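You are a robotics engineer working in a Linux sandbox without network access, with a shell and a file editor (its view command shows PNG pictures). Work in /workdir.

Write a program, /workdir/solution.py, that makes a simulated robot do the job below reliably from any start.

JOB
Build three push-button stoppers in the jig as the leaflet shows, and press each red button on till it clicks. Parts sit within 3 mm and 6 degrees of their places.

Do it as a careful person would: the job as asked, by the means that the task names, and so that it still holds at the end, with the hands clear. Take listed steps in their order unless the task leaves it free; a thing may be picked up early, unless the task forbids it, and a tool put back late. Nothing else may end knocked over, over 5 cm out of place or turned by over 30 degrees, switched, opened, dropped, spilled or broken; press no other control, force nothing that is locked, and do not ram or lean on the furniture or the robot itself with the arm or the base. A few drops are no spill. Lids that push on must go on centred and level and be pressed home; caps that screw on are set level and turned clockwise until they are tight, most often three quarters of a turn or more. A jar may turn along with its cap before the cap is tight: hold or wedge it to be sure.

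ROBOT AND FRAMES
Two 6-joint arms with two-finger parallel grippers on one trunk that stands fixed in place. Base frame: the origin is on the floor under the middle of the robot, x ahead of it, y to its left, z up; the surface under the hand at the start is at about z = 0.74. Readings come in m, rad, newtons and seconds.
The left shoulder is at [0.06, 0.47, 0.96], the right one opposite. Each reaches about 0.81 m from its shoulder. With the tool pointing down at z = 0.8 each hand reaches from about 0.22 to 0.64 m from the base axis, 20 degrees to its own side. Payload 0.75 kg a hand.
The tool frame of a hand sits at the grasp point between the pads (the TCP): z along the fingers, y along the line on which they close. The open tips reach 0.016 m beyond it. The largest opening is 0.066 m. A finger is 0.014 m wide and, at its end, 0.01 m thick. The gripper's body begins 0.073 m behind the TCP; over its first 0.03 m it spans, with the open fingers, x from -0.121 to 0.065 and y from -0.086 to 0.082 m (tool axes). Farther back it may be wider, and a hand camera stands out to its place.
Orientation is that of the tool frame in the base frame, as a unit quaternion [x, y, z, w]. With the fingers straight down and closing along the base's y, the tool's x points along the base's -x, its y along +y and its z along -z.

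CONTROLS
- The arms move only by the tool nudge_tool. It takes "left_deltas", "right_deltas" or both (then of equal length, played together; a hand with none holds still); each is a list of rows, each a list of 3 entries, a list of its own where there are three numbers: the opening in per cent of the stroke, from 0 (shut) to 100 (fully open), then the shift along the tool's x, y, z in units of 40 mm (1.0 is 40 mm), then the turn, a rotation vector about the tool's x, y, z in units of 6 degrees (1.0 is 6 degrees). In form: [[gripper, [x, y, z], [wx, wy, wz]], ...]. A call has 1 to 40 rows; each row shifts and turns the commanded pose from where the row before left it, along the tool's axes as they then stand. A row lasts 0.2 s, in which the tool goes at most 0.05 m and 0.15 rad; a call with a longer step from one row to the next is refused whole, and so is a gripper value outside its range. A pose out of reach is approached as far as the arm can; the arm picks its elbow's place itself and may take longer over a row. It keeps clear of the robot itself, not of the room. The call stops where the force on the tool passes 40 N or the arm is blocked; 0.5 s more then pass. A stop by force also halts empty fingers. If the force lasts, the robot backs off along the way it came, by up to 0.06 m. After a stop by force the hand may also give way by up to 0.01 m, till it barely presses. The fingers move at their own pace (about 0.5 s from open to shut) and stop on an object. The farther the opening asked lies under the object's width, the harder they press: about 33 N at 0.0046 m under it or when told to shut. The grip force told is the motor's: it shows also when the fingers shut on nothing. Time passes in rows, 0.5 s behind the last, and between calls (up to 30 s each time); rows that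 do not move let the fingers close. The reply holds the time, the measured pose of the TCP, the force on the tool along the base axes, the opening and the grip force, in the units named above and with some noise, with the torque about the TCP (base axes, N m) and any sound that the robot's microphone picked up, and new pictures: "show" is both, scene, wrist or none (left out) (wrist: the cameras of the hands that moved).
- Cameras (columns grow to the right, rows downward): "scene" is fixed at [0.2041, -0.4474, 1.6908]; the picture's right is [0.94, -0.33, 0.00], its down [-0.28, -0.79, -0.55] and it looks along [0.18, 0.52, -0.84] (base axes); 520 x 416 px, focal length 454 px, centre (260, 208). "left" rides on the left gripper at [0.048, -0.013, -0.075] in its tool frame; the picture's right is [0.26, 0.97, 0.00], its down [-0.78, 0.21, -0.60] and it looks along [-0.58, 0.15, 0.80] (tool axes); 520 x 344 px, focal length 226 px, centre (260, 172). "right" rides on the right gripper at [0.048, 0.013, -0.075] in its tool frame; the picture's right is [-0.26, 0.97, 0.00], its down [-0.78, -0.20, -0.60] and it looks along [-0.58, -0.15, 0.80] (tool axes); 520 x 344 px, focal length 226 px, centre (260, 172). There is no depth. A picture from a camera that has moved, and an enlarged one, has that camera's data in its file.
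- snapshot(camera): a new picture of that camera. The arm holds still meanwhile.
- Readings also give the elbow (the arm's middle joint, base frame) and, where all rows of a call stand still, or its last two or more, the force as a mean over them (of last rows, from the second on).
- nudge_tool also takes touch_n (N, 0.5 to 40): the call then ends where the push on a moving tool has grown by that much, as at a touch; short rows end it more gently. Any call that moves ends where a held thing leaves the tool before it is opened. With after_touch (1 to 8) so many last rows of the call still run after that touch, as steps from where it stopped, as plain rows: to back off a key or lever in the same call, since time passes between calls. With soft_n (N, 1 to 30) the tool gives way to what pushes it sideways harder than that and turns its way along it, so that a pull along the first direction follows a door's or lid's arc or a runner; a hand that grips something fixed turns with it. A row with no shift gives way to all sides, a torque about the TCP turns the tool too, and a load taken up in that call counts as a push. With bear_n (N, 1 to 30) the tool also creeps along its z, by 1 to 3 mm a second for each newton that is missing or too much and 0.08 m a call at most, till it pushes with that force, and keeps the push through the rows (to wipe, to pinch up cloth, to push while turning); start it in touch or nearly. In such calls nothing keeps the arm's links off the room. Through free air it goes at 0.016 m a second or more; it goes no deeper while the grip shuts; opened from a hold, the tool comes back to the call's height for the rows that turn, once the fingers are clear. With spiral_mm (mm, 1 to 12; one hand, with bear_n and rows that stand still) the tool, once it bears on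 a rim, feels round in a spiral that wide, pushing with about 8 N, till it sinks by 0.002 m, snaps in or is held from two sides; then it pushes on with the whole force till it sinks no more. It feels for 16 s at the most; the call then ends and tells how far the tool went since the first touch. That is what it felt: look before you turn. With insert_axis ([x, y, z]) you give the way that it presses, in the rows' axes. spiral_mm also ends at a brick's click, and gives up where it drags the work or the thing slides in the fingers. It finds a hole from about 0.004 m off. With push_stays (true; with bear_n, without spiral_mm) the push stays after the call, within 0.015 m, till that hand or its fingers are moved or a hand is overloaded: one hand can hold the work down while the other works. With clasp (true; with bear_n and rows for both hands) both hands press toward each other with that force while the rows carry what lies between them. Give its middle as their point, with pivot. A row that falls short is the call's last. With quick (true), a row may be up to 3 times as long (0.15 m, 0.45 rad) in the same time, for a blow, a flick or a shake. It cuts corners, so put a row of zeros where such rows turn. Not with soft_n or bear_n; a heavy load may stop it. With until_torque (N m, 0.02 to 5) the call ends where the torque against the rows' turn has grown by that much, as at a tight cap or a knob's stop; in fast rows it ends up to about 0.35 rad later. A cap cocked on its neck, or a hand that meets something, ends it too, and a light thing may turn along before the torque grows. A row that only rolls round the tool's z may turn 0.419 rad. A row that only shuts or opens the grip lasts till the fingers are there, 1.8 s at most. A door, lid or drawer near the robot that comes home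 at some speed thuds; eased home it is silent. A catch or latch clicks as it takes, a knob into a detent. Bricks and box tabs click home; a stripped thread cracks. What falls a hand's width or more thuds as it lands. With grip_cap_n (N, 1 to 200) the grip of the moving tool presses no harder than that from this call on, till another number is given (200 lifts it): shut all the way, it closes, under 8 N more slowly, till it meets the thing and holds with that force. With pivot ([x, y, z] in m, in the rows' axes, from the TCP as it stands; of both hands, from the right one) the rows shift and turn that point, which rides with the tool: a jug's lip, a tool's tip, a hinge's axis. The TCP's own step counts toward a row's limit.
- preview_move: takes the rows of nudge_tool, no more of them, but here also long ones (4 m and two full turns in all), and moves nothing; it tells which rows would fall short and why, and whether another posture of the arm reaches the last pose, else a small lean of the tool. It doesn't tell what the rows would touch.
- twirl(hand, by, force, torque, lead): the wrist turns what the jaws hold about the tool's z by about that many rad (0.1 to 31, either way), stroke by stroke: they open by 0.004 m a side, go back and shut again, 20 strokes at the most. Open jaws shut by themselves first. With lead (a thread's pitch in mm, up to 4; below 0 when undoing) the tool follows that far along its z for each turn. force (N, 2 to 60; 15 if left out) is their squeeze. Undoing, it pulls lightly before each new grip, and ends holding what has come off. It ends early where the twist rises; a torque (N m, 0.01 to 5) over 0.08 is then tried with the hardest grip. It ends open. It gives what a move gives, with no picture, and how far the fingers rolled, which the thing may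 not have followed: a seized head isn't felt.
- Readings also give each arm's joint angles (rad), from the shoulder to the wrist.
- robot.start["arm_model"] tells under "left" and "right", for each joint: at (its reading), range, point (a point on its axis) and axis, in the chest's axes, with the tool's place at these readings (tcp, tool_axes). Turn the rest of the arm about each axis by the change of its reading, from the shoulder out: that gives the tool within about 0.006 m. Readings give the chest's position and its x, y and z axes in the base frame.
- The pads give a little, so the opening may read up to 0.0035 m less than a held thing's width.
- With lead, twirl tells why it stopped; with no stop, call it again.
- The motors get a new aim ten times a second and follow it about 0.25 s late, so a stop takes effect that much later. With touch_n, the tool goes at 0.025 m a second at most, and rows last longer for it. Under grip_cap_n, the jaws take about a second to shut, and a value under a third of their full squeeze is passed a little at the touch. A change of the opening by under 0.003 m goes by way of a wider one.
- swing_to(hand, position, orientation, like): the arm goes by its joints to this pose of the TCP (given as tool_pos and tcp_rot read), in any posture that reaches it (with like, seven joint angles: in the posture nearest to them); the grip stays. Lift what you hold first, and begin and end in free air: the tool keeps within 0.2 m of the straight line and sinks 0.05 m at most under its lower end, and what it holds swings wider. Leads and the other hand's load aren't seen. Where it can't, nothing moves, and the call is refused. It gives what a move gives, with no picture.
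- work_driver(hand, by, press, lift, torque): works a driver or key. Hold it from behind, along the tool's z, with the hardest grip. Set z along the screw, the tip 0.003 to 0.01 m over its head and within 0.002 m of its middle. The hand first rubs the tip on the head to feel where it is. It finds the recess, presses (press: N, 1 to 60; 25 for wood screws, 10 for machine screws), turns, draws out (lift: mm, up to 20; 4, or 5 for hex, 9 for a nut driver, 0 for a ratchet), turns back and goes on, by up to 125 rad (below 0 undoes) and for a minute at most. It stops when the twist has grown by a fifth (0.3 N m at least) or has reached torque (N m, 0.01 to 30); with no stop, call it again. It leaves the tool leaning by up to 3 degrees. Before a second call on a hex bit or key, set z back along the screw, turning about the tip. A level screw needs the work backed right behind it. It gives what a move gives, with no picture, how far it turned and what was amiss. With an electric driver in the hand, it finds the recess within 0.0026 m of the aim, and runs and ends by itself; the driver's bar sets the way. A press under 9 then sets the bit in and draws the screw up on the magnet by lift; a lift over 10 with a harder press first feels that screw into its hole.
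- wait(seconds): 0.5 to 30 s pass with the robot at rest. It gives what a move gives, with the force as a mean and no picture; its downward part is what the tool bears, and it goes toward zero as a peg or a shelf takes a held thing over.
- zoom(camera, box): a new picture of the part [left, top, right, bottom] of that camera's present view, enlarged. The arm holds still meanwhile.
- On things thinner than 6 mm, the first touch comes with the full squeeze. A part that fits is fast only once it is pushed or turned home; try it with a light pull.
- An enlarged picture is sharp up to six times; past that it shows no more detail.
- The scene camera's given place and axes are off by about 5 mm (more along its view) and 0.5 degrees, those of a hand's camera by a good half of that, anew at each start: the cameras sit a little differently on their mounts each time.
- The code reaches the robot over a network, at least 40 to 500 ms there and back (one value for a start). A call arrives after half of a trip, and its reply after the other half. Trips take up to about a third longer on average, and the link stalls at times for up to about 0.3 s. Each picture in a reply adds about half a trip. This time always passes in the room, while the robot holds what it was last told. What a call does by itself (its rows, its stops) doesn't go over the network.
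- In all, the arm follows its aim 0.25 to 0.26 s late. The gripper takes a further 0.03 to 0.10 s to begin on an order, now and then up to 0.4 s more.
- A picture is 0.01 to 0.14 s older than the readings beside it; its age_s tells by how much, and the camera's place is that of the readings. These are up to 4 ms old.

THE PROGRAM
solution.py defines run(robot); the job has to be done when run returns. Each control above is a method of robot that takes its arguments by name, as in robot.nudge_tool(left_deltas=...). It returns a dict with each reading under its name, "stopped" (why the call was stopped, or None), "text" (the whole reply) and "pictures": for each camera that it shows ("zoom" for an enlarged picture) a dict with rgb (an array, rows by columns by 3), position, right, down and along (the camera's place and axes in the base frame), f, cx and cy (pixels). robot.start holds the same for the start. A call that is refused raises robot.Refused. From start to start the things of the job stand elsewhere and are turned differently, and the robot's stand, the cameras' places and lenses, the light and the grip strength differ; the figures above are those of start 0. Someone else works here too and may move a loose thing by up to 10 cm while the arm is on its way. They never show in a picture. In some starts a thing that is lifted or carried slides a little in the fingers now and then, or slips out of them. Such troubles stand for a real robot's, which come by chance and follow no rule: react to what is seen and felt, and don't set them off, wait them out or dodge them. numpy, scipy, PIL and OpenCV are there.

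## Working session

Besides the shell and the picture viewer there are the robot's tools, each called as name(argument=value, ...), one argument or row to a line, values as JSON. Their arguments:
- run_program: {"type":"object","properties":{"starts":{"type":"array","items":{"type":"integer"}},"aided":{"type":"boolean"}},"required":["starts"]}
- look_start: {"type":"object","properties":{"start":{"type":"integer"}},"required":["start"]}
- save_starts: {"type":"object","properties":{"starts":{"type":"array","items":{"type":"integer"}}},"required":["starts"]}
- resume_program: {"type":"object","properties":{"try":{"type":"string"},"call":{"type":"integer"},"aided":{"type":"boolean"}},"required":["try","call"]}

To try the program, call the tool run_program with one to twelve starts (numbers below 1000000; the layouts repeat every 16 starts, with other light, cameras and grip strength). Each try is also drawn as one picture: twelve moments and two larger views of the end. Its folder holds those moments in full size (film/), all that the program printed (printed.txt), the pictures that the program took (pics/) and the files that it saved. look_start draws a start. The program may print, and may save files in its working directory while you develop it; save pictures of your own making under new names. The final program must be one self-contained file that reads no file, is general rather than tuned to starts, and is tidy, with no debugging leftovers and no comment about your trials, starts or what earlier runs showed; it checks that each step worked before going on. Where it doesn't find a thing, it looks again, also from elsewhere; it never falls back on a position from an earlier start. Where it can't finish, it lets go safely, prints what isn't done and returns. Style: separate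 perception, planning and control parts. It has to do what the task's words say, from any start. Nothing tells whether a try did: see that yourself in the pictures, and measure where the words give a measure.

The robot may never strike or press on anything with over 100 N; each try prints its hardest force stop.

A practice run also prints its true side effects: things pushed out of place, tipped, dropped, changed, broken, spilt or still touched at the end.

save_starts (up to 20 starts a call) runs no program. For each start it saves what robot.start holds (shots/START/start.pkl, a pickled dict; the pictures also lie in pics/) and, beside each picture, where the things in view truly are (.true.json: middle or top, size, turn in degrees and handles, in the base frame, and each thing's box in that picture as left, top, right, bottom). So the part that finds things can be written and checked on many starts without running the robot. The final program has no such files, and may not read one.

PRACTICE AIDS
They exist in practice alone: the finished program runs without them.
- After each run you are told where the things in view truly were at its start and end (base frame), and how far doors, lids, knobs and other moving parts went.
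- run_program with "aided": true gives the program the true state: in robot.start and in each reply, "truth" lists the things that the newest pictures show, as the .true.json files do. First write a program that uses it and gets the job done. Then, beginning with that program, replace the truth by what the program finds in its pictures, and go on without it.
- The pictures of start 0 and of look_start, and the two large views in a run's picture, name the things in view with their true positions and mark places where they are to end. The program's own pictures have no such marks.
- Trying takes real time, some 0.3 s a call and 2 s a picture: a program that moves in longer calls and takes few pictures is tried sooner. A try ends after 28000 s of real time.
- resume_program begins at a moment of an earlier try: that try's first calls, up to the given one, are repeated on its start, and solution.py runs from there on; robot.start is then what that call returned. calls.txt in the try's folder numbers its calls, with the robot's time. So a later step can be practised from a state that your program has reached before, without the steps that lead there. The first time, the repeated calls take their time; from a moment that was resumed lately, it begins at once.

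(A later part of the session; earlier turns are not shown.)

```bash
cd /workdir && ls && cat build.sh && wc -l src/* && cat src/00_head.py src/10_things.py src/20_robot.py
```

```text
__pycache__
build.sh
dev
mont.py
pics
runs
shots
solution.py
src
start0
tmp
#!/bin/bash
# ./build.sh final | ./build.sh [extra files]  (development build with logging)
cd /workdir
if [ "$1" = final ]; then cat src/[0-9]*.py > solution.py; else
{ cat src/[0-9]*.py "$@"; echo; echo "_SPIED_F='locate in_hand in_stack find_jig calibrate find_parts'.split(); _SPIED_M=[('Arm',n) for n in 'glide steer move'.split()]+[('Assembly',n) for n in 'pick put press inspect carry_out survey recover study_nests'.split()]"; cat dev/shim.py; } > solution.py; fi
python3 -m py_compile solution.py && wc -l solution.py
   25 src/00_head.py
  111 src/10_things.py
  188 src/20_robot.py
  401 src/30_perception.py
  181 src/40_planning.py
  131 src/50_control.py
  241 src/60_job.py
 1278 total
"""Builds three push-button stoppers in the jig, in the leaflet's order.

The file has five parts: the things, the robot's geometry, perception, planning and control.
Lengths are in metres and angles in radians. Places are given in the jig frame: its origin
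lies on the table under the middle nest, y runs along the nests and z points up.
"""
from dataclasses import dataclass, field, replace
from itertools import combinations, permutations, product

import cv2
import numpy as np
from scipy.ndimage import maximum_filter
from scipy.optimize import least_squares
from scipy.spatial.transform import Rotation

MM = 0.001
DEG = np.pi / 180
UP = np.array([0.0, 0.0, 1.0])
SIDES = ("left", "right")


class Setback(Exception):
    """A step did not come out as planned; the caller may look again and retry."""


# ======================================================================================
# The things
# ======================================================================================

@dataclass(frozen=True)
class Shape:
    """A solid of revolution about z, in millimetres.

    rims: the sharp circles as (radius, height), the plainest first.
    walls: the upright walls whose flanks show, as (radius, bottom, top).
    rings: the matter that blocks the view, as (inner radius, outer radius, bottom, top).
    coiled: it is wound of wire, so that its rims only tell which way its edges run.
    """
    rims: tuple
    walls: tuple
    rings: tuple
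    coiled: bool = False

    @property
    def radius(self):
        return max(ring[1] for ring in self.rings) * MM

    @property
    def height(self):
        return max(ring[3] for ring in self.rings) * MM


NEST = Shape(rims=((34, 30.5), (27.4, 30.5), (25.5, 28.5), (34, 8)), walls=((34, 8, 30.5),),
             rings=((27.4, 34, 28.5, 30.5), (25.5, 34, 0, 28.5)))
NESTS = np.array([[0, -85, 0], [0, 0, 0], [0, 85, 0]]) * MM
PLATE = np.array([45, 140]) * MM            # half the jig plate's size
BENCH = np.array([[-165, -435], [320, 530]]) * MM       # the corners of this job's part of the table


def ramp(values, start, end):
    return np.clip((values - start) / (end - start), 0, 1)


def red(r, g, b):
    return ramp((r - g - abs(g - b)) / (r + 1), 0.05, 0.25)


def blue(r, g, b):
    return ramp((b - r) / (b + 1), 0.15, 0.35) * ramp((b - g) / (b + 1), -0.1, 0.05)


def black(r, g, b):
    return ramp(np.maximum(r, g), 85, 45)


def grey(r, g, b):
    return ramp(np.ptp([r, g, b], axis=0) / (np.max([r, g, b], axis=0) + 30), 0.4, 0.25)


def white(r, g, b):
    return grey(r, g, b) * ramp(g, 70, 110)


@dataclass(frozen=True, eq=False)
class Kind:
    """One of a stopper's five parts."""
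    name: str
    shape: Shape
    colour: callable                        # how well a pixel suits the part, from 0 to 1
    face: tuple                             # the ring that shows this colour: two radii and a height, in mm
    width: float                            # across, where it is gripped
    grip: float                             # the height of the fingers' lowest corner over its foot
    entry: float                            # the height of its foot where it meets the nest or the stem,
    release: float                          # to which it is lowered,
    seat: float                             # and where it belongs


VALVE = Kind("valve", Shape(rims=((20.5, 3), (4, 3), (2.8, 50.7), (4, 49.5)), walls=((4, 3, 49.5),),
                            rings=((0, 20.5, 0, 3), (0, 4, 3, 49.5), (0, 2.8, 49.5, 50.7))),
             white, (5, 18, 3), *np.array([8, 24, 30.5, 14, 13.6]) * MM)
SEAL = Kind("seal", Shape(rims=((22.5, 3), (22.5, 0), (8.5, 3), (8.5, 11.2), (4.5, 11.2)), walls=((8.5, 3, 11.2),),
                          rings=((4.5, 22.5, 0, 3), (4.5, 8.5, 3, 11.2))),
            blue, (10, 20, 3), *np.array([17, 4.3, 64.3, 26, 18.4]) * MM)
BODY = Kind("body", Shape(rims=((29, 38.3), (27.5, 39.8), (20.5, 39.8), (29, 27.3), (24.6, 0)),
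                          walls=((29, 27.3, 38.3), (24.6, 0, 27.3)),
                          rings=((20.5, 29, 27.3, 38.3), (20.5, 27.5, 38.3, 39.8), (20.5, 24.6, 0, 27.3),
                                 (4.5, 20.5, 0, 13))),
            black, (8, 19, 38.3), *np.array([58, 22, 57, 22, 21.2]) * MM)
SPRING = Kind("spring", Shape(rims=tuple(product((7.3, 6.5), np.linspace(0.8, 20.4, 9))), walls=((7.5, 1, 20),),
                              rings=((6.5, 7.3, 0, 21),), coiled=True),
              grey, (0, 7, 11), *np.array([16, 12, 64.3, 53.5, 35]) * MM)
BUTTON = Kind("button", Shape(rims=((16.5, 10.5), (15, 12), (16.5, 0)), walls=((16.5, 0, 10.5),),
                              rings=((0, 16.5, 0, 10.5), (0, 15, 10.5, 12))),
              red, (0, 15, 10.5), *np.array([33, 4, 64.3, 53.5, 58]) * MM)
KINDS = (VALVE, SEAL, BODY, SPRING, BUTTON)             # in the leaflet's order


@dataclass(eq=False)
class Part:
    """A loose part on the table."""
    kind: Kind
    place: np.ndarray


@dataclass(eq=False)
class Stack:
    """A nest, the line that its parts go on, and the parts that are in it."""
    nest: np.ndarray
    place: np.ndarray
    kinds: list = field(default_factory=list)

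    @property
    def height(self):
        return max([NEST.height] + [kind.seat + kind.shape.height for kind in self.kinds])


# ======================================================================================
# The robot's geometry
# ======================================================================================

JOINTS = [0, 1, 3, 4, 5, 6]                 # the readings that belong to the six driven joints
WAIST, SHOULDER, ELBOW, FOREARM, PITCH, ROLL = range(6)
FINGERTIP = np.array([0, 0, 16]) * MM       # between the fingers' ends, in the tool frame
FULL_OPENING = 66 * MM
TABLE_GUESS = 0.74
BASE_CORNER = np.array([0.185, 0.835])      # the upper front edge of the slab that carries the arms: x, z


def turn(vector):
    return Rotation.from_rotvec(vector).as_matrix()


def turn_between(start, end):
    """The rotation vector, in the outer frame, that takes one set of axes to another."""
    return Rotation.from_matrix(end @ start.T).as_rotvec()


def unit(vectors):
    return vectors / (np.linalg.norm(vectors, axis=-1, keepdims=True) + 1e-12)


@dataclass(frozen=True)
class Pose:
    place: np.ndarray
    axes: np.ndarray = field(default_factory=lambda: np.eye(3))

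    def __matmul__(self, inner):
        return Pose(self.out(inner.place), self.axes @ inner.axes)

    def out(self, points):
        """Points of this frame, in the outer frame."""
        return points @ self.axes.T + self.place

    def into(self, points):
        """Points of the outer frame, in this frame."""
        return (points - self.place) @ self.axes

    def inverse(self):
        return Pose(-self.place @ self.axes, self.axes.T)

    def moved(self, shift, twist=(0, 0, 0)):
        return Pose(self.place + shift, turn(twist) @ self.axes)


# A finger's cross-sections in millimetres, tip first: z, its two ends along x, its two faces along y.
FINGER = ((15.5, -0.7, 9.1, 0, 1.4), (-4.5, -4.7, 13.1, 0, 10), (-62, -17, 24, 5, 38))


def finger_corners(opening):
    """For each finger the corners of its cross-sections, in the tool frame."""
    return np.array([[(x, side * (opening / MM / 2 + y), z) for z, far, near, inner, outer in FINGER
                      for x, y in ((near, outer), (near, inner), (far, inner), (far, outer))]
                     for side in (-1, 1)]) * MM


class Chain:
    """One arm's links as the robot itself reckons them, in the base frame."""

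    def __init__(self, start, side):
        model = start["arm_model"][side]
        chest = np.array(start["chest position"])
        self.side = side
        self.rest = np.array(model["at"])[JOINTS]
        self.limits = np.array(model["range"])[JOINTS]
        self.points = np.array(model["point"])[JOINTS] + chest
        self.lines = unit(np.array(model["axis"])[JOINTS])
        self.tool = Pose(np.array(model["tcp"]) + chest,
                         Rotation.from_matrix(np.array(model["tool_axes"]).T).as_matrix())

    def unfold(self, q):
        """The tool's pose, and a point on and the direction of each joint's axis."""
        link, points, lines = Pose(np.zeros(3)), [], []
        for point, spin in zip(self.points, turn(self.lines * (q - self.rest)[:, None])):
            points.append(link.out(point))
            lines.append(link.axes @ self.lines[len(lines)])
            link = link @ Pose(point - spin @ point, spin)
        return link @ self.tool, np.array(points), np.array(lines)

    def forward(self, q):
        return self.unfold(q)[0]

    def jacobian(self, q, point=np.zeros(3)):
        """How a point of the tool frame shifts (three rows) and turns (three rows) with each joint."""
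        tool, points, lines = self.unfold(q)
        return np.vstack([np.cross(lines, tool.out(point) - points).T, lines.T])

    def inverse(self, pose):
        """The joint angles for a pose with the elbow up and the wrist bent down, or None."""
        upper = self.points[ELBOW] - self.points[SHOULDER]
        fore = self.points[PITCH] - self.points[ELBOW]
        wrist = pose.out(self.tool.into(self.points[PITCH])) - self.points[SHOULDER]
        a, b, span = np.linalg.norm(upper), np.linalg.norm(fore), np.linalg.norm(wrist)
        if not 0.15 < span < a + b - 2 * MM:
            return None

        def dip(vector):
            return np.arctan2(-vector[2], np.cross(self.lines[SHOULDER], UP) @ vector)

        heading = np.cross(self.lines[SHOULDER], UP)
        q = self.rest.copy()
        q[WAIST] += (np.arctan2(wrist[1], wrist[0]) - np.arctan2(heading[1], heading[0])) * self.lines[WAIST][2]
        q[SHOULDER] += (np.arcsin(-wrist[2] / span) - dip(upper)
                        - np.arccos((a * a + span * span - b * b) / (2 * a * span)))
        q[ELBOW] += np.arccos((span * span - a * a - b * b) / (2 * a * b)) - (dip(fore) - dip(upper))
        q[FOREARM:] = 0
        _, points, lines = self.unfold(q)
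        forearm, finger = unit(points[PITCH] - points[ELBOW]), pose.axes[:, 2]
        across = np.cross(forearm, finger)
        q[FOREARM] = np.arctan2(np.cross(lines[PITCH], across) @ lines[FOREARM], lines[PITCH] @ across)
        q[PITCH] = np.arccos(np.clip(forearm @ finger, -1, 1))
        tool, _, lines = self.unfold(q)
        q[ROLL] = turn_between(tool.axes, pose.axes) @ lines[ROLL]
        for _ in range(3):
            tool = self.forward(q)
            miss = np.r_[pose.place - tool.place, turn_between(tool.axes, pose.axes)]
            q += np.linalg.lstsq(self.jacobian(q), miss, rcond=1e-3)[0]
        return q

    def read(self, reply):
        """The joint angles of a reply, sharpened by the more finely told place of the tool."""
        q = np.array(reply[self.side + "_joint angles"])[JOINTS]
        miss = np.array(reply[self.side + "_tool_pos"]) - self.forward(q).place
        rows = self.jacobian(q)[:3]
        return q + rows.T @ np.linalg.solve(rows @ rows.T + 0.03 * np.eye(3), miss)


@dataclass(frozen=True)
class Calibration:
    """Where a hand and its camera truly are, in the jig frame, for given joint readings."""
    chain: Chain
    mount: Pose                             # the camera in the tool frame, as told
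    values: np.ndarray                      # laid out like DOUBT

    #                 base shift       base turn         joint offsets
    DOUBT = np.array([0.3, 0.3, 0.02, 0.004, 0.004, 0.5, 0.008, 0.008, 0.05, 0.05, 0.05,
                      # camera shift        camera turn          focal length
                      0.002, 0.002, 0.005, 0.005, 0.005, 0.005, 0.01])

    @classmethod
    def as_told(cls, start, side):
        chain, picture = Chain(start, side), start["pictures"][side]
        axes = Rotation.from_matrix(np.array([picture[k] for k in ("right", "down", "along")]).T).as_matrix()
        mount = chain.forward(chain.read(start)).inverse() @ Pose(np.array(picture["position"]), axes)
        return cls(chain, mount, np.zeros(len(cls.DOUBT)))

    @property
    def base(self):
        return Pose(self.values[:3] - TABLE_GUESS * UP, turn(self.values[3:6]))

    @property
    def offsets(self):
        return np.r_[0, self.values[6:11]]

    @property
    def eye(self):
        """The camera in the tool frame."""
        return self.mount @ Pose(self.values[11:14], turn(self.values[14:17]))

    @property
    def lens(self):
        return 1 + self.values[17]

    @property
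    def shoulder(self):
        return self.base.out(self.chain.points[SHOULDER])

    def about(self, jig):
        """This calibration with its frame moved to where the jig was found."""
        base = jig.inverse() @ self.base
        return replace(self, values=np.r_[base.place + TABLE_GUESS * UP, turn_between(np.eye(3), base.axes),
                                          self.values[6:]])

    def tool(self, q):
        return self.base @ self.chain.forward(q + self.offsets)

    def jacobian(self, q, point):
        return self.base.axes @ self.chain.jacobian(q + self.offsets, point)[:3]

    def joints(self, pose):
        """The readings at which the tool truly has this pose, or None if it is out of reach."""
        q = self.chain.inverse(self.base.inverse() @ pose)
        return None if q is None else q - self.offsets
```

```bash
cd /workdir && cat src/30_perception.py
```

```text
# ======================================================================================
# Perception
# ======================================================================================

ARC = 6 * MM                                # outlines are matched in pieces of this length
ALONG_ARC = np.linspace(-0.4, 0.4, 5)


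@dataclass(frozen=True, eq=False)
class Shot:
    """A picture of a hand's camera, with the joint readings and the opening it was taken at."""
    picture: dict
    q: np.ndarray
    opening: float


class View:
    """A shot, placed in the jig frame by a calibration."""

    def __init__(self, shot, calibration):
        self.shot = shot
        self.tool = calibration.tool(shot.q)
        self.eye = self.tool @ calibration.eye
        self.focal = shot.picture["f"] * calibration.lens
        self.centre = np.array([shot.picture["cx"], shot.picture["cy"]]) - 0.5
        self.rgb = np.float32(shot.picture["rgb"])
        self.tone = cv2.GaussianBlur(16 * np.sqrt(self.rgb + 8), (0, 0), 0.8)
        self.clear = np.ones(self.rgb.shape[:2], np.float32)
        for corners in finger_corners(shot.opening):
            hull = cv2.convexHull(np.int32(np.round(self.pixels(self.tool.out(corners)))))
            cv2.fillConvexPoly(self.clear, hull, 0)
        self.clear = cv2.erode(self.clear, np.ones((5, 5)), borderValue=0)

    def pixels(self, points):
        local = self.eye.into(points)
        return local[..., :2] / np.maximum(local[..., 2:], MM) * self.focal + self.centre

    def scale(self, point):
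        """Pixels per metre at a point."""
        return self.focal / np.linalg.norm(point - self.eye.place)


def sample(image, pixels, border=cv2.BORDER_REPLICATE):
    flat = np.float32(pixels).reshape(len(pixels), -1, 2)
    values = cv2.remap(image, flat, None, cv2.INTER_LINEAR, borderMode=border)
    return values.reshape(pixels.shape[:-1] + image.shape[2:])


def edge_field(tone, faint):
    """Per pixel, the edge's strength (0 to 1) and that strength along the doubled angle of its normal."""
    across, down = (cv2.Sobel(tone, -1, *order, scale=1 / 8) for order in ((1, 0), (0, 1)))
    xx, yy, xy = ((a * b).sum(2) for a, b in ((across, across), (down, down), (across, down)))
    return np.dstack([xx + yy, xx - yy, 2 * xy]) / (xx + yy + faint ** 2)[..., None]


def doubled(vectors):
    x, y = np.moveaxis(unit(vectors), -1, 0)
    return np.stack([x * x - y * y, 2 * x * y], -1)


# ---- outlines ------------------------------------------------------------------------

def pieces(start, end, length=ARC):
    """A straight edge, as pieces of five points each."""
    count = max(1, round(np.linalg.norm(end - start) / length))
    return start + ((np.arange(count)[:, None] + 0.5 + ALONG_ARC) / count)[..., None] * (end - start)


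def hidden(points, eye, rings):
    """Which points of a solid of revolution the eye cannot see."""
    ray, skin = eye - points, 0.2 * MM
    nearest = -(points[..., :2] * ray[..., :2]).sum(-1) / (ray[..., :2] ** 2).sum(-1)
    covered = np.zeros(points.shape[:-1], bool)
    for inner, outer, bottom, top in np.array(rings) * MM:
        enter = np.maximum((bottom + skin - points[..., 2]) / ray[..., 2], 0)
        leave = (top - skin - points[..., 2]) / ray[..., 2]
        first, last, least = (np.linalg.norm(points[..., :2] + t[..., None] * ray[..., :2], axis=-1)
                              for t in (enter, leave, np.clip(nearest, enter, np.maximum(enter, leave))))
        covered |= (leave > enter) & (least < outer - skin) & (np.maximum(first, last) > inner + skin)
    return covered


def outline(shape, eye):
    """The pieces of a shape's rims and flanks that an eye sees, all in the shape's frame."""
    arcs = []
    for radius, height in np.array(shape.rims) * MM:
        count = max(8, round(2 * np.pi * radius / ARC))
        angle = (np.arange(count)[:, None] + ALONG_ARC) * 2 * np.pi / count
        arcs.append(np.dstack([radius * np.cos(angle), radius * np.sin(angle), np.full_like(angle, height)]))
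    for (radius, bottom, top), sign in product(np.array(shape.walls) * MM, (-1, 1)):
        angle = np.arctan2(eye[1], eye[0]) + sign * np.arccos(min(1, radius / np.linalg.norm(eye[:2])))
        flank = radius * np.array([np.cos(angle), np.sin(angle), 0])
        arcs.append(pieces(flank + bottom * UP, flank + top * UP))
    arcs = np.concatenate(arcs)
    return arcs[~hidden(arcs, eye, shape.rings).any(1)]


def finger_outline(opening):
    """The edges of the fingers' ends that stand against the background, about FINGERTIP."""
    arcs = []
    for corners in finger_corners(opening):
        near_outer, near_inner, far_inner, _, back_outer, _, back_inner, _ = corners[:8] - FINGERTIP
        arcs += [pieces(*edge, ARC / 2)
                 for edge in ((near_outer, back_outer), (near_inner, far_inner), (far_inner, back_inner))]
    return np.concatenate(arcs)


# ---- fitting an outline to a picture -------------------------------------------------

@dataclass(frozen=True)
class Fit:
    pose: Pose
    sureness: np.ndarray                    # the inverse covariance of its place, from the picture alone
    support: float                          # the share of the outline in view that lies on an edge
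    seen: float                             # the share of the outline that is in view


def normals(pixels):
    tangent = unit(np.gradient(pixels, axis=1))
    return tangent[..., ::-1] * [1, -1]


def disc(radius, spacing):
    steps = np.linspace(-radius, radius, 2 * int(radius / spacing) + 1)
    return np.array([point for point in product(steps, steps) if np.hypot(*point) <= radius])


def best_shift(view, pixels, reach):
    """The shift in the picture, by up to reach pixels, that lays most of an outline on edges."""
    blur = max(reach / 14, 0.7)
    edges = edge_field(cv2.GaussianBlur(view.tone, (0, 0), blur), 12 / blur)[..., 1:]
    shifts = disc(reach, blur)
    score = (sample(edges, pixels + shifts[:, None, None]) * doubled(normals(pixels))).sum(-1).mean((1, 2))
    return shifts[np.argmax(score - 0.03 * (shifts ** 2).sum(1) / reach ** 2)]


def edge_offsets(view, pixels, reach):
    """How far along its normal each piece lies from the likeliest edge, and that edge's strength."""
    steps = np.arange(-reach - 1, reach + 1.1, 0.5)
    profile = sample(view.tone, pixels[:, None] + normals(pixels)[:, None] * steps[:, None, None]).mean(2)
    slope, steps = np.linalg.norm(profile[:, 2:] - profile[:, :-2], axis=2), steps[2:-2]
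    before, here, after = slope[:, :-2], slope[:, 1:-1], slope[:, 2:]
    merit = np.where((here >= before) & (here > after), np.minimum(here, 15) / (1 + (2 * steps / reach) ** 2), 0)
    best = np.arange(len(pixels)), merit.argmax(1)
    between = 0.25 * (before - after) / np.minimum(before - 2 * here + after, -1e-6)
    return steps[best[1]] + between[best], np.where(merit[best] > 0, here[best], 0)


def fit_outline(view, arcs, guess, doubt, reach, mask=None):
    """Moves an outline from a guessed pose onto the picture's edges.

    doubt: how far the guess may be off, along and about its own axes; reach: how far to search.
    """
    shown = sample(view.clear if mask is None else mask, view.pixels(guess.out(arcs)), cv2.BORDER_CONSTANT)
    seen, arcs = np.mean(shown.min(1) > 0.5), arcs[shown.min(1) > 0.5]
    if len(arcs) < 6:
        return Fit(guess, np.zeros((3, 3)), 0.0, seen)

    def placed(change):
        return guess @ Pose(change[:3], turn(change[3:]))

    change, scale = np.zeros(6), view.scale(guess.place)
    shift, grain = best_shift(view, view.pixels(guess.out(arcs)), reach * scale), max(0.5, 0.12 * MM * scale)
    for spread in (3, 2, 1.5, 1, 1, 1):
        pixels = view.pixels(placed(change).out(arcs))
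        normal = normals(pixels)[:, 2]
        offset, strength = edge_offsets(view, pixels + shift, np.ceil(3 * grain * np.sqrt(spread)))
        weight = np.clip(strength / 4 - 0.3, 0, 1) / (1 + (offset / (grain * spread)) ** 2) / grain ** 2
        rows = np.stack([((view.pixels(placed(change + step).out(arcs[:, 2])) - pixels[:, 2]) * normal).sum(1)
                         for step in 1e-5 * np.eye(6)], 1) / 1e-5
        told, prior = rows.T * weight @ rows, np.diag(np.asarray(doubt, float) ** -2)
        change += np.linalg.solve(told + prior, rows.T * weight @ (offset + normal @ shift) - prior @ change)
        shift = np.zeros(2)
    support = np.mean((strength > 2) & (np.abs(offset) < 2 * grain))
    return Fit(placed(change), guess.axes @ told[:3, :3] @ guess.axes.T, support, seen)


def fit_coils(view, arcs, guess, doubt, reach):
    """Moves a spring to where the picture has edges along its wires and calm around it."""
    middle = guess.out(arcs).mean((0, 1))
    wires, scale = view.pixels(guess.out(arcs))[:, ::2], view.scale(middle)
    hull = cv2.convexHull(np.float32(wires.reshape(-1, 2)))[:, 0]
    border = np.concatenate([np.linspace(a, b, 1 + int(np.linalg.norm(b - a) / (2 * MM * scale)), endpoint=False)
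                             for a, b in zip(hull, np.roll(hull, -1, 0))])
    calm = border + normals(border[None])[0] * (1.3 * MM * scale + 1.5)
    edges = cv2.GaussianBlur(edge_field(view.tone, 7), (0, 0), 0.35 * MM * scale)
    shifts = disc(reach * scale, max(0.7, 0.3 * MM * scale))

    def around(pixels):
        pixels = pixels.reshape(-1, 2) + shifts[:, None]
        shown = sample(view.clear, pixels, cv2.BORDER_CONSTANT)
        return sample(edges, pixels) * (shown / (shown.mean(1, keepdims=True) + 0.1))[..., None]

    along = np.c_[np.full(wires.size // 2, 0.5), doubled(normals(wires)).reshape(-1, 2)]
    score = (around(wires) * along).sum(2).mean(1) - around(calm)[..., 0].mean(1)
    rows = (view.pixels(middle + 1e-5 * guess.axes.T) - view.pixels(middle)) / 1e-5 / (0.3 * MM * scale)
    prior = np.diag(np.asarray(doubt[:3], float) ** -2)
    change = np.linalg.solve(rows @ rows.T + prior, rows @ shifts[score.argmax()] / (0.3 * MM * scale))
    seen = sample(view.clear, wires + shifts[score.argmax()], cv2.BORDER_CONSTANT).mean()
    return Fit(guess @ Pose(change), guess.axes @ rows @ rows.T @ guess.axes.T, 2 * score.max(), seen)


def fit_shape(view, shape, guess, doubt, reach):
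    arcs = outline(shape, guess.into(view.eye.place))
    return (fit_coils if shape.coiled else fit_outline)(view, arcs, guess, doubt, reach)


# ---- searching the table -------------------------------------------------------------

class Raster:
    """A view, laid flat on level planes over a rectangle of the table."""

    def __init__(self, view, low, high, cell):
        self.view, self.cell, self.layers = view, cell, {}
        self.places = np.dstack(np.meshgrid(*(np.arange(a, b, cell) for a, b in zip(low, high)), 0))[..., :3]
        self.sharp = cv2.GaussianBlur(view.tone, (0, 0), 0.4 * cell * view.scale(self.places.mean((0, 1))))

    def layer(self, height):
        """Where the plane at this height (in millimetres) is in view, its colours, and its edges."""
        if height not in self.layers:
            pixels = self.view.pixels(self.places + height * MM * UP)
            shown = sample(self.view.clear, pixels, cv2.BORDER_CONSTANT)
            self.layers[height] = shown, sample(self.view.rgb, pixels), edge_field(sample(self.sharp, pixels), 5)
        return self.layers[height]

    def band(self, inner, outer):
        """A ring between two radii (in millimetres) as a filter, and the directions within it."""
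        inner, outer = inner * MM / self.cell, outer * MM / self.cell
        steps = np.arange(-int(outer) - 1, int(outer) + 2)
        offsets = np.dstack(np.meshgrid(steps, steps))
        distance = np.linalg.norm(offsets, axis=2)
        weights = np.clip(np.minimum(distance - inner, outer - distance) + 1, 0, 1)
        return weights / weights.sum(), offsets

    def mean(self, values, inner, outer, height):
        """For each place, the mean of values over the part of a ring that is in view, and that part."""
        shown, (weights, _) = self.layer(height)[0], self.band(inner, outer)
        share = cv2.filter2D(shown, -1, weights, borderType=cv2.BORDER_CONSTANT)
        return cv2.filter2D(values * shown, -1, weights, borderType=cv2.BORDER_CONSTANT) / (share + 0.05), share

    def rim(self, radius, height):
        """For each place, how well a circle about it lies on edges (up to 1), and its share in view."""
        (shown, _, edges), (weights, offsets) = self.layer(height), self.band(radius, radius)
        share = self.mean(shown, radius, radius, height)[1]
        total = sum(cv2.filter2D(edges[..., 1 + k] * shown, -1, weights * doubled(offsets)[..., k],
                                 borderType=cv2.BORDER_CONSTANT) for k in range(2))
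        return total / (share + 0.05), share


def evidence(raster, kind):
    """For each place, how much the view speaks for such a part standing there, and how well it sees it."""
    _, rgb, edges = raster.layer(kind.face[2])
    colour, share = raster.mean(kind.colour(*np.moveaxis(rgb, 2, 0)), *kind.face)
    if kind is not SPRING:
        form, share = raster.rim(*kind.shape.rims[0])
        return colour * np.maximum(form, 0), share
    # Coils have no plain rim: they show as a knot of edges with calm around it.
    knot, *direction = (raster.mean(edges[..., k], *kind.face)[0] for k in range(3))
    around = raster.mean(edges[..., 0], 15, 22, kind.face[2])[0]
    return colour * np.maximum(knot - 0.5 * np.hypot(*direction) - 0.7 * around, 0), share


def find_parts(views, low, high, cell=1.5 * MM, kinds=KINDS):
    """What the views together show standing within a rectangle: (score, kind, place), the best first."""
    rasters = [Raster(view, low, high, cell) for view in views]
    places, found = rasters[0].places, []
    in_jig = np.all(np.abs(places[..., :2]) < PLATE, axis=2)
    for kind in kinds:
        total, weight = 0, 0.1
        for raster in rasters:
            score, share = evidence(raster, kind)
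            steep = unit(raster.view.eye.place - places)[..., 2]
            trust = ramp(share, 0.4, 1) * steep ** 4
            total = total + trust * cv2.GaussianBlur(cv2.dilate(np.float32(score), np.ones((3, 3))), (0, 0), 1)
            weight = weight + trust
        score = np.where(in_jig, 0, total / weight)
        peaks = (score == maximum_filter(score, int(20 * MM / cell))) & (score > 0.12)
        found += [(value, kind, place) for value, place in zip(score[peaks], places[peaks])]
    return sorted(found, key=lambda item: -item[0])


def find_jig(view):
    """The likeliest pose of the jig in a view, and how much of its nests shows there (up to 3)."""
    under = view.eye.place[:2]
    raster = Raster(view, under - 0.3, under + 0.3, 1.5 * MM)
    rims = [np.prod(raster.rim(*rim), axis=0) for rim in NEST.rims[:2]]
    score = maximum_filter(np.minimum(*rims), 5)
    best = 0.0, None
    for heading, stretch in product(np.arange(-12, 13, 2) * DEG, (0.94, 1, 1.06)):
        axes = turn(heading * UP)
        total = sum(np.roll(score, -np.int32(np.round(stretch * (axes @ nest)[1::-1] / raster.cell)), (0, 1))
                    for nest in NESTS)
        if total.max() > best[0]:
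            best = total.max(), Pose(raster.places.reshape(-1, 3)[total.argmax()], axes)
    return best


# ---- calibrating an arm --------------------------------------------------------------

@dataclass(frozen=True)
class Sighting:
    """A known point as the camera saw it. Without joint readings, the point is one of the tool."""
    q: np.ndarray
    point: np.ndarray
    seen: np.ndarray                        # in the camera's frame, at the told focal length
    weight: np.ndarray

    @classmethod
    def of(cls, view, fit, q, point, calibration):
        seen = view.eye.into(fit.pose.place)
        spread = (4 * np.linalg.inv(view.eye.axes.T @ fit.sureness @ view.eye.axes + 100 * np.eye(3))
                  + np.outer(seen, seen) * 0.005 ** 2 + np.eye(3) * (0.3 * MM) ** 2)
        return cls(q, point, seen / [1, 1, calibration.lens], np.linalg.cholesky(np.linalg.inv(spread)).T)

    def miss(self, calibration):
        point = self.point if self.q is None else calibration.tool(self.q).into(self.point)
        return self.weight @ (calibration.eye.into(point) / [1, 1, calibration.lens] - self.seen)


def calibrate(calibration, sightings):
    """The calibration that best explains the sightings."""
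    def misses(scaled):
        trial = replace(calibration, values=scaled * Calibration.DOUBT)
        errors = np.array([sighting.miss(trial) for sighting in sightings])
        return np.r_[(errors / (1 + (errors ** 2).sum(1, keepdims=True) / 9) ** 0.3).ravel(), scaled]

    best = least_squares(misses, calibration.values / Calibration.DOUBT, ftol=1e-4).x
    return replace(calibration, values=best * Calibration.DOUBT)


def sight_fingers(shot, calibration):
    view = View(shot, calibration)
    tip = view.tool @ Pose(FINGERTIP)
    fit = max((fit_outline(view, finger_outline(shot.opening), tip.moved(depth * view.eye.axes[:, 2]),
                           [5 * MM] * 3 + [0.005] * 3, 7 * MM, mask=np.ones_like(view.clear))
               for depth in np.linspace(-10, 10, 7) * MM), key=lambda fit: fit.support)
    return [Sighting.of(view, fit, None, FINGERTIP, calibration)] if fit.support > 0.7 else []


def sight_nests(shot, calibration, reach):
    view, sightings = View(shot, calibration), []
    for nest in NESTS:
        fit = fit_shape(view, NEST, Pose(nest), [reach] * 3 + [0.005] * 3, reach)
        if fit.seen > 0.55 and fit.support > 0.55:
            sightings.append(Sighting.of(view, fit, shot.q, nest, calibration))
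    return sightings


# ---- close looks ---------------------------------------------------------------------

def colour_share(view, kind, pose):
    """How much of a part's face, as far as it is in view, has the part's colour."""
    inner, outer, height = np.array(kind.face) * MM
    points = np.array([(radius * np.cos(angle), radius * np.sin(angle), height)
                       for radius in np.linspace(inner, outer, 5) for angle in np.arange(0, 360, 10) * DEG])
    pixels = view.pixels(pose.out(points))[None]
    shown = sample(view.clear, pixels, cv2.BORDER_CONSTANT)
    return (kind.colour(*np.moveaxis(sample(view.rgb, pixels), 2, 0)) * shown).sum() / (shown.sum() + 1)


def locate(view, kind, near):
    """Where a part of this kind stands on the table, within about a centimetre of a place, or None."""
    reach = 12 * MM
    if kind is not SPRING:
        found = find_parts([view], near[:2] - 60 * MM, near[:2] + 60 * MM, MM, [kind])
        near, reach = next((place for _, _, place in found if np.linalg.norm(place - near) < reach), None), 4 * MM
        if near is None:
            return None
    fit = fit_shape(view, kind.shape, Pose(near), [reach, reach, MM, 0.005, 0.005, 0.005], reach)
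    return fit.pose.place if fit.seen > 0.6 and fit.support > 0.45 else None


def in_hand(view, kind, expected, doubt):
    """The fit of a held part, with its pose in the tool frame. The pads keep it in their middle plane.

    doubt: how far it may be from the expected pose, across and along its own axis.
    """
    def fit_from(slide):
        return fit_shape(view, kind.shape, view.tool @ expected @ Pose(-slide * UP),
                         [doubt[0], 0.2 * MM, doubt[1], 0.005, 0.02, 0.005], 3.5 * MM)

    fit = fit_from(0)
    slid = max((fit_from(slide) for slide in np.array([-4, 4, 8, 12]) * MM), key=lambda fit: fit.support)
    fit = slid if slid.support > fit.support + 0.15 else fit
    return replace(fit, pose=view.tool.inverse() @ fit.pose)


def in_stack(view, kind, stack):
    """The fit of a part that was put into a stack, at whichever height it has come to rest."""
    around = [(NEST, 0)] + [(other.shape, other.seat) for other in stack.kinds]

    def fit_at(height):
        rings = tuple((inner, outer, bottom + (seat - height) / MM, top + (seat - height) / MM)
                      for shape, seat in around for inner, outer, bottom, top in shape.rings)
        return fit_shape(view, replace(kind.shape, rings=kind.shape.rings + rings), Pose(stack.place + height * UP),
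                         [MM, MM, 1.5 * MM, 0.02, 0.02, 0.005], 2.5 * MM)

    fit = fit_at(kind.seat)
    high = max((fit_at(height) for height in np.arange(kind.seat + 4 * MM, kind.entry + 4 * MM, 4 * MM)),
               key=lambda fit: fit.support)
    return high if high.support > fit.support + 0.15 else fit
```

```bash
cd /workdir && cat src/40_planning.py src/50_control.py
```

```text
# ======================================================================================
# Planning
# ======================================================================================

TILTS = np.array([0, 5, -5, 10, -10, 15, -15, 20, 24, 28]) * DEG
YAWS = np.arange(-90, 91, 15) * DEG
PAD_MIDDLE, PAD_HALF, PAD_THICK = 2 * MM, 7 * MM, 10 * MM
CARRY_HEIGHT = 82 * MM                      # clears the finished stoppers
SPARE_OPENING = 16 * MM
RELAY_COST = 8


def hand_axes(yaw, tilt):
    """Fingers down, closing across the heading yaw, and leaning toward it by tilt."""
    return turn(yaw * UP) @ turn([0, -tilt, 0]) @ np.diag([-1.0, 1.0, -1.0])


def heading(calibration, place):
    offset = place - calibration.shoulder
    return np.arctan2(offset[1], offset[0])


def grasp_pose(kind, foot, yaw, tilt):
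    """The pose of a hand that grips an upright part standing at foot."""
    axes, lean = hand_axes(yaw, tilt), np.sin(tilt)
    crossing = FINGERTIP + [PAD_MIDDLE + 6 * MM * lean, 0, 0]       # where the part's axis leaves the pads
    rise = (PAD_HALF - 6 * MM * abs(lean)) * abs(lean)              # of that point over their lowest corner
    return Pose(foot + (kind.grip + rise) * UP - axes @ crossing, axes)


def backed_off(pose, height):
    """The pose drawn back along the fingers until their tips are at this height."""
    fingers = pose.axes[:, 2]
    return pose.moved(fingers * (height - pose.out(FINGERTIP)[2]) / fingers[2])


def approach_opening(kind):
    return min(kind.width + SPARE_OPENING, FULL_OPENING)


def hand_hull(opening):
    """Points on the outside of the fingers and on the underside of the gripper's body."""
    ends = [[(x, side * (opening / 2 + y), z) for x in np.linspace(far, near, 4) for y in (0, thick / 2, thick)
             for side in (-1, 1)]
            for z, far, near, thick in np.array([(16, -7, 11, 10), (-4, -7, 13, 11), (-62, -17, 24, 38)]) * MM]
    body = [(x, y, -73) for x, y in product(np.linspace(-121, 65, 12), np.linspace(-86, 86, 11))
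            if abs(x) < 40 or abs(y) < 40]
    return np.vstack([*np.linspace(ends[0], ends[1], 3), *np.linspace(ends[1], ends[2], 6), np.array(body) * MM])


def strain(calibration, pose):
    """How awkward a pose is for the arm: 0 at ease, infinite out of reach."""
    q = calibration.joints(pose)
    if q is None or q[ELBOW] < 0.32 or q[PITCH] < 0.3 or abs(q[FOREARM]) > 1.2 or abs(q[ROLL]) > 2.6:
        return np.inf
    return ramp(q[ELBOW], 0.75, 0.3) ** 2 + ramp(q[PITCH], 0.5, 0.3) ** 2 + q[FOREARM] ** 2


def within_reach(calibration, pose):
    """The pose, drawn toward a comfortable distance from the shoulder as far as is needed."""
    outward = (pose.place - calibration.shoulder) * [1, 1, 0]
    for share in np.linspace(0, 1, 20):
        drawn = pose.moved(share * (0.35 * unit(outward) - outward))
        if strain(calibration, drawn) < 1:
            return drawn
    raise Setback("a pose is out of reach")


def lookout(calibration, place, height, yaw, tilt):
    """A pose in reach from which the camera sees a place just ahead of the fingertips."""
    pose = Pose(place, hand_axes(yaw, tilt))
    return within_reach(calibration, backed_off(pose, height))


def parking(calibration):
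    """High up and to the side, out of the other arm's way."""
    outward = np.sign(calibration.chain.points[SHOULDER][1]) * 10 * DEG
    place = calibration.shoulder + turn(outward * UP) @ [0.24, 0, 0.03]
    return Pose(place, hand_axes(outward, -20 * DEG))


@dataclass(frozen=True)
class Transfer:
    """One arm takes a part to a stack, or without one to a spot where the other arm can take over."""
    cost: float
    side: str
    part: Part
    pick: Pose
    put: Pose
    spot: np.ndarray
    stack: Stack = None


class Planner:
    """Chooses the next transfer for the table as it now stands."""

    def __init__(self, calibrations, parts, stacks):
        self.calibrations, self.parts, self.stacks = calibrations, parts, stacks
        self.known = {}

    def room(self, side, points, beside):
        """How far points stay from the robot's own base and from every thing but the one they are beside."""
        things = np.array([(*part.place[:2], part.kind.shape.radius, part.kind.shape.height)
                           for part in self.parts if part is not beside]
                          + [(*stack.nest[:2], NEST.radius, stack.height)
                             for stack in self.stacks if stack is not beside])
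        across = np.linalg.norm(points[:, None, :2] - things[:, :2], axis=2) - things[:, 2]
        plate = np.max(np.c_[np.abs(points[:, :2]) - PLATE, points[:, 2] - 8 * MM], axis=1)
        slab = np.max(self.calibrations[side].base.into(points)[:, ::2] - BASE_CORNER, axis=1)
        return min(np.maximum(across, points[:, None, 2] - things[:, 3]).min(), plate.min(), slab.min())

    def grasp(self, side, kind, foot, tilt, beside):
        """The cost and the pose of the best way to hold a part at foot with this tilt."""
        key = side, tuple(foot), tilt, id(beside)
            calibration, hull, options = self.calibrations[side], hand_hull(approach_opening(kind)), []
            for yaw in YAWS:
                pose = grasp_pose(kind, foot, heading(calibration, foot) + yaw, tilt)
                room = self.room(side, pose.out(hull), beside)
                if room > 0:
                    options.append(((tilt / 0.35) ** 2 + 0.3 * yaw ** 2 + 6 * ramp(room, 12 * MM, 0) ** 2, pose))
            best = np.inf, None
            for cost, pose in sorted(options, key=lambda option: option[0]):
                if cost < best[0]:
                    cost += strain(calibration, pose)
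                if cost < best[0]:
                    cost += strain(calibration, pose.moved((CARRY_HEIGHT - foot[2]) * UP))
                best = min(best, (cost, pose), key=lambda option: option[0])
            self.known[key] = best

    def transfer(self, side, part, spot, stack=None):
        """The cheapest way for this arm to take a part to a spot; the part keeps its tilt in the hand."""
        best = Transfer(np.inf, side, part, None, None, spot, stack)
        for tilt in TILTS:
            if 2 * (tilt / 0.35) ** 2 < best.cost:
                put_cost, put = self.grasp(side, part.kind, spot, tilt, stack or part)
                pick_cost, pick = self.grasp(side, part.kind, part.place, tilt, part)
                if pick_cost + put_cost < best.cost:
                    best = replace(best, cost=pick_cost + put_cost, pick=pick, put=put)
        return best

    def direct(self, part, stack):
        spot = stack.place + part.kind.release * UP
        return min((self.transfer(side, part, spot, stack) for side in SIDES), key=lambda way: way.cost)

    def free_spots(self, part):
        """Spots with room for a part and the fingers, those easiest for both arms first."""
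        shoulders = np.array([calibration.shoulder for calibration in self.calibrations.values()])
        spots = [np.array([x, y, 0]) for x, y in product(np.arange(-0.1, 0.2, 0.015), np.arange(-0.3, 0.3, 0.015))]
        spots = [spot for spot in spots if self.room(SIDES[0], spot[None], part) > part.kind.shape.radius + 12 * MM]
        return sorted(spots, key=lambda spot: np.linalg.norm(shoulders - spot, axis=1).max())

    def relay(self, part, stack):
        """The first half of a way by both arms."""
        ways = []
        for spot, (first, second) in product(self.free_spots(part)[:36:3], (SIDES, SIDES[::-1])):
            way = self.transfer(first, part, spot)
            if way.cost < np.inf:
                onward = self.transfer(second, Part(part.kind, spot), stack.place + part.kind.release * UP, stack)
                ways.append(replace(way, cost=way.cost + onward.cost))
        return min(ways, key=lambda way: way.cost, default=None)

    def next_transfer(self, kind):
        parts = [part for part in self.parts if part.kind is kind]
        stacks = [stack for stack in self.stacks if kind not in stack.kinds]
        if not parts:
            raise Setback(f"no loose {kind.name} was found")
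        count = min(len(parts), len(stacks))
        plan = min(([self.direct(part, stack) for part, stack in zip(some, order)]
                    for some in combinations(parts, count) for order in permutations(stacks, count)),
                   key=lambda ways: sum(min(way.cost, RELAY_COST) for way in ways))
        way = min(plan, key=lambda way: way.cost)
        if way.cost > RELAY_COST:
            relay = self.relay(way.part, way.stack)
            way = relay if relay and relay.cost + RELAY_COST / 2 < way.cost else way
        if way.cost == np.inf:
            raise Setback(f"no arm can get at a {kind.name}")
        return way


# ======================================================================================
# Control
# ======================================================================================

GRIP_FORCE = 15                             # newtons
TOUCH = 8 * MM                              # a command this far into a thing presses with about 4 N
STEERING = 0.4                              # the share of a sideways miss that each step makes up for


class Arm:
    """Drives one arm to true poses in the jig frame, making up for its soft joints."""

    def __init__(self, robot, side):
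        self.robot, self.side = robot, side
        self.calibration = Calibration.as_told(robot.start, side)
        self.chain = self.calibration.chain
        self.grip, self.clicked = 100.0, False
        self.listen(robot.start)
        self.aim = self.q                   # the commanded joint angles

    def listen(self, reply):
        self.q, self.opening = self.chain.read(reply), reply[self.side + "_grip_width"]
        self.clicked |= "snap" in (reply.get("heard") or "")
        if reply.get("stopped"):
            self.aim = self.q
            raise Setback(f"the {self.side} arm {reply['stopped']}")

    def order(self, control, **arguments):
        try:
            self.listen(control(**arguments))
        except self.robot.Refused as refusal:
            raise Setback(f"the {self.side} arm refused a move: {refusal}") from None

    def holds(self, kind):
        return self.grip == 0 and -3.5 * MM < self.opening - kind.width < 1.5 * MM

    @property
    def pose(self):
        return self.calibration.tool(self.q)

    def sag(self, q):
        """How far each joint hangs from its command under the arm's weight."""
        tool, points, lines = self.chain.unfold(q)
        levers = -np.cross(lines, points[PITCH] + 0.1 * tool.axes[:, 2] - points)[:, 2]
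        return np.array([0, 0.0415, 0.034, 0.05, 0.055, 0]) * levers

    def friction(self, q):
        """How far each joint stays behind a command that drags it."""
        return np.array([0.004, 0.002 + 0.58 * abs(self.sag(q)[SHOULDER]), 0.01, 0.002, 0.002, 0.004])

    def play(self, poses, **options):
        """Sends the commanded pose through these poses, one row each."""
        poses, rows = [self.chain.forward(self.aim)] + poses, []
        for before, after in zip(poses, poses[1:]):
            step = before.inverse() @ after
            rows.append([self.grip, (step.place / (40 * MM)).tolist(),
                         (turn_between(np.eye(3), step.axes) / (6 * DEG)).tolist()])
        for first in range(0, len(rows), 40):
            self.order(self.robot.nudge_tool, **{self.side + "_deltas": rows[first:first + 40]}, **options)

    def send(self, aim, rows=None):
        """Moves the command to these joint angles, the tool in a straight line, easing in and out."""
        start, end = self.chain.forward(self.aim), self.chain.forward(aim)
        rows = rows or 2 + int(max(np.linalg.norm(end.place - start.place) / (25 * MM),
                                   np.abs(aim - self.aim)[[WAIST, FOREARM, PITCH, ROLL]].sum() / 0.08))
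        shares = (1 - np.cos(np.linspace(0, np.pi, rows + 1)[1:])) / 2
        self.play([Pose(start.place + share * (end.place - start.place),
                        self.chain.forward(self.aim + share * (aim - self.aim)).axes) for share in shares])
        self.aim = aim

    def anchor(self):
        """Sets the command outright: rows only add to it, and the robot may have reset it."""
        pose = self.chain.forward(self.aim)
        self.order(self.robot.swing_to, hand=self.side, position=pose.place.tolist(),
                   orientation=Rotation.from_matrix(pose.axes).as_quat().tolist(),
                   like=np.insert(self.aim, 2, 0).tolist())

    def move(self, pose, rows=None):
        q = self.calibration.joints(pose)
        if q is None:
            raise Setback("a pose is out of reach")
        self.send(q - self.sag(q) + self.friction(q) * np.clip((q - self.q) / 0.01, -1, 1), rows)

    def rise(self, height):
        """Lifts the hand straight up until the fingertips are at least this high."""
        missing = height - self.pose.out(FINGERTIP)[2]
        if missing > 0:
            self.move(self.pose.moved(missing * UP))

    def steer(self, point, goal, drop):
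        """A small step down that also draws a point of the tool over a goal. Tells how far the point sank."""
        before = self.pose.out(point)
        shift = (STEERING * (goal - before) * [1, 1, 0] - drop * UP) @ self.calibration.base.axes
        self.send(self.aim + np.linalg.solve(self.chain.jacobian(self.aim), np.r_[shift, 0, 0, 0]), rows=2)
        return before[2] - self.pose.out(point)[2]

    def glide(self, point, goal, step=3 * MM, touch=TOUCH, until=lambda: False):
        """Lowers a point of the tool to a goal. Tells whether it got there without meeting anything."""
        owed = 0
        while owed < touch and not until():
            left = self.pose.out(point)[2] - goal[2]
            if left < 0.7 * MM:
                return True
            drop = np.clip(0.7 * left, 1.5 * MM, step)
            owed = max(0, owed + drop - self.steer(point, goal, drop))
        return False

    def open(self, opening):
        self.grip = float(min(100, 100 * opening / FULL_OPENING))
        self.play([self.chain.forward(self.aim)] * 3)

    def shut(self):
        self.grip = 0.0
        self.play([self.chain.forward(self.aim)] * 7, grip_cap_n=GRIP_FORCE)

    def shoot(self, point=None, radius=None):
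        """The camera's whole picture, or an enlarged one of what lies within a radius of a point."""
        if point is None:
            reply = self.robot.snapshot(camera=self.side)
        else:
            whole = self.robot.start["pictures"][self.side]
            size, local = np.array(whole["rgb"].shape[1::-1]), (self.pose @ self.calibration.eye).into(point)
            half = size / 2 * min(1, 2 * radius * whole["f"] / local[2] / size[1])
            centre = np.clip(whole["f"] * local[:2] / local[2] + size / 2, half, size - half)
            reply = self.robot.zoom(camera=self.side, box=np.r_[centre - half, centre + half].round().tolist())
        return Shot(next(iter(reply["pictures"].values())), self.q, self.opening)

    def view(self, point=None, radius=None):
        return View(self.shoot(point, radius), self.calibration)
```

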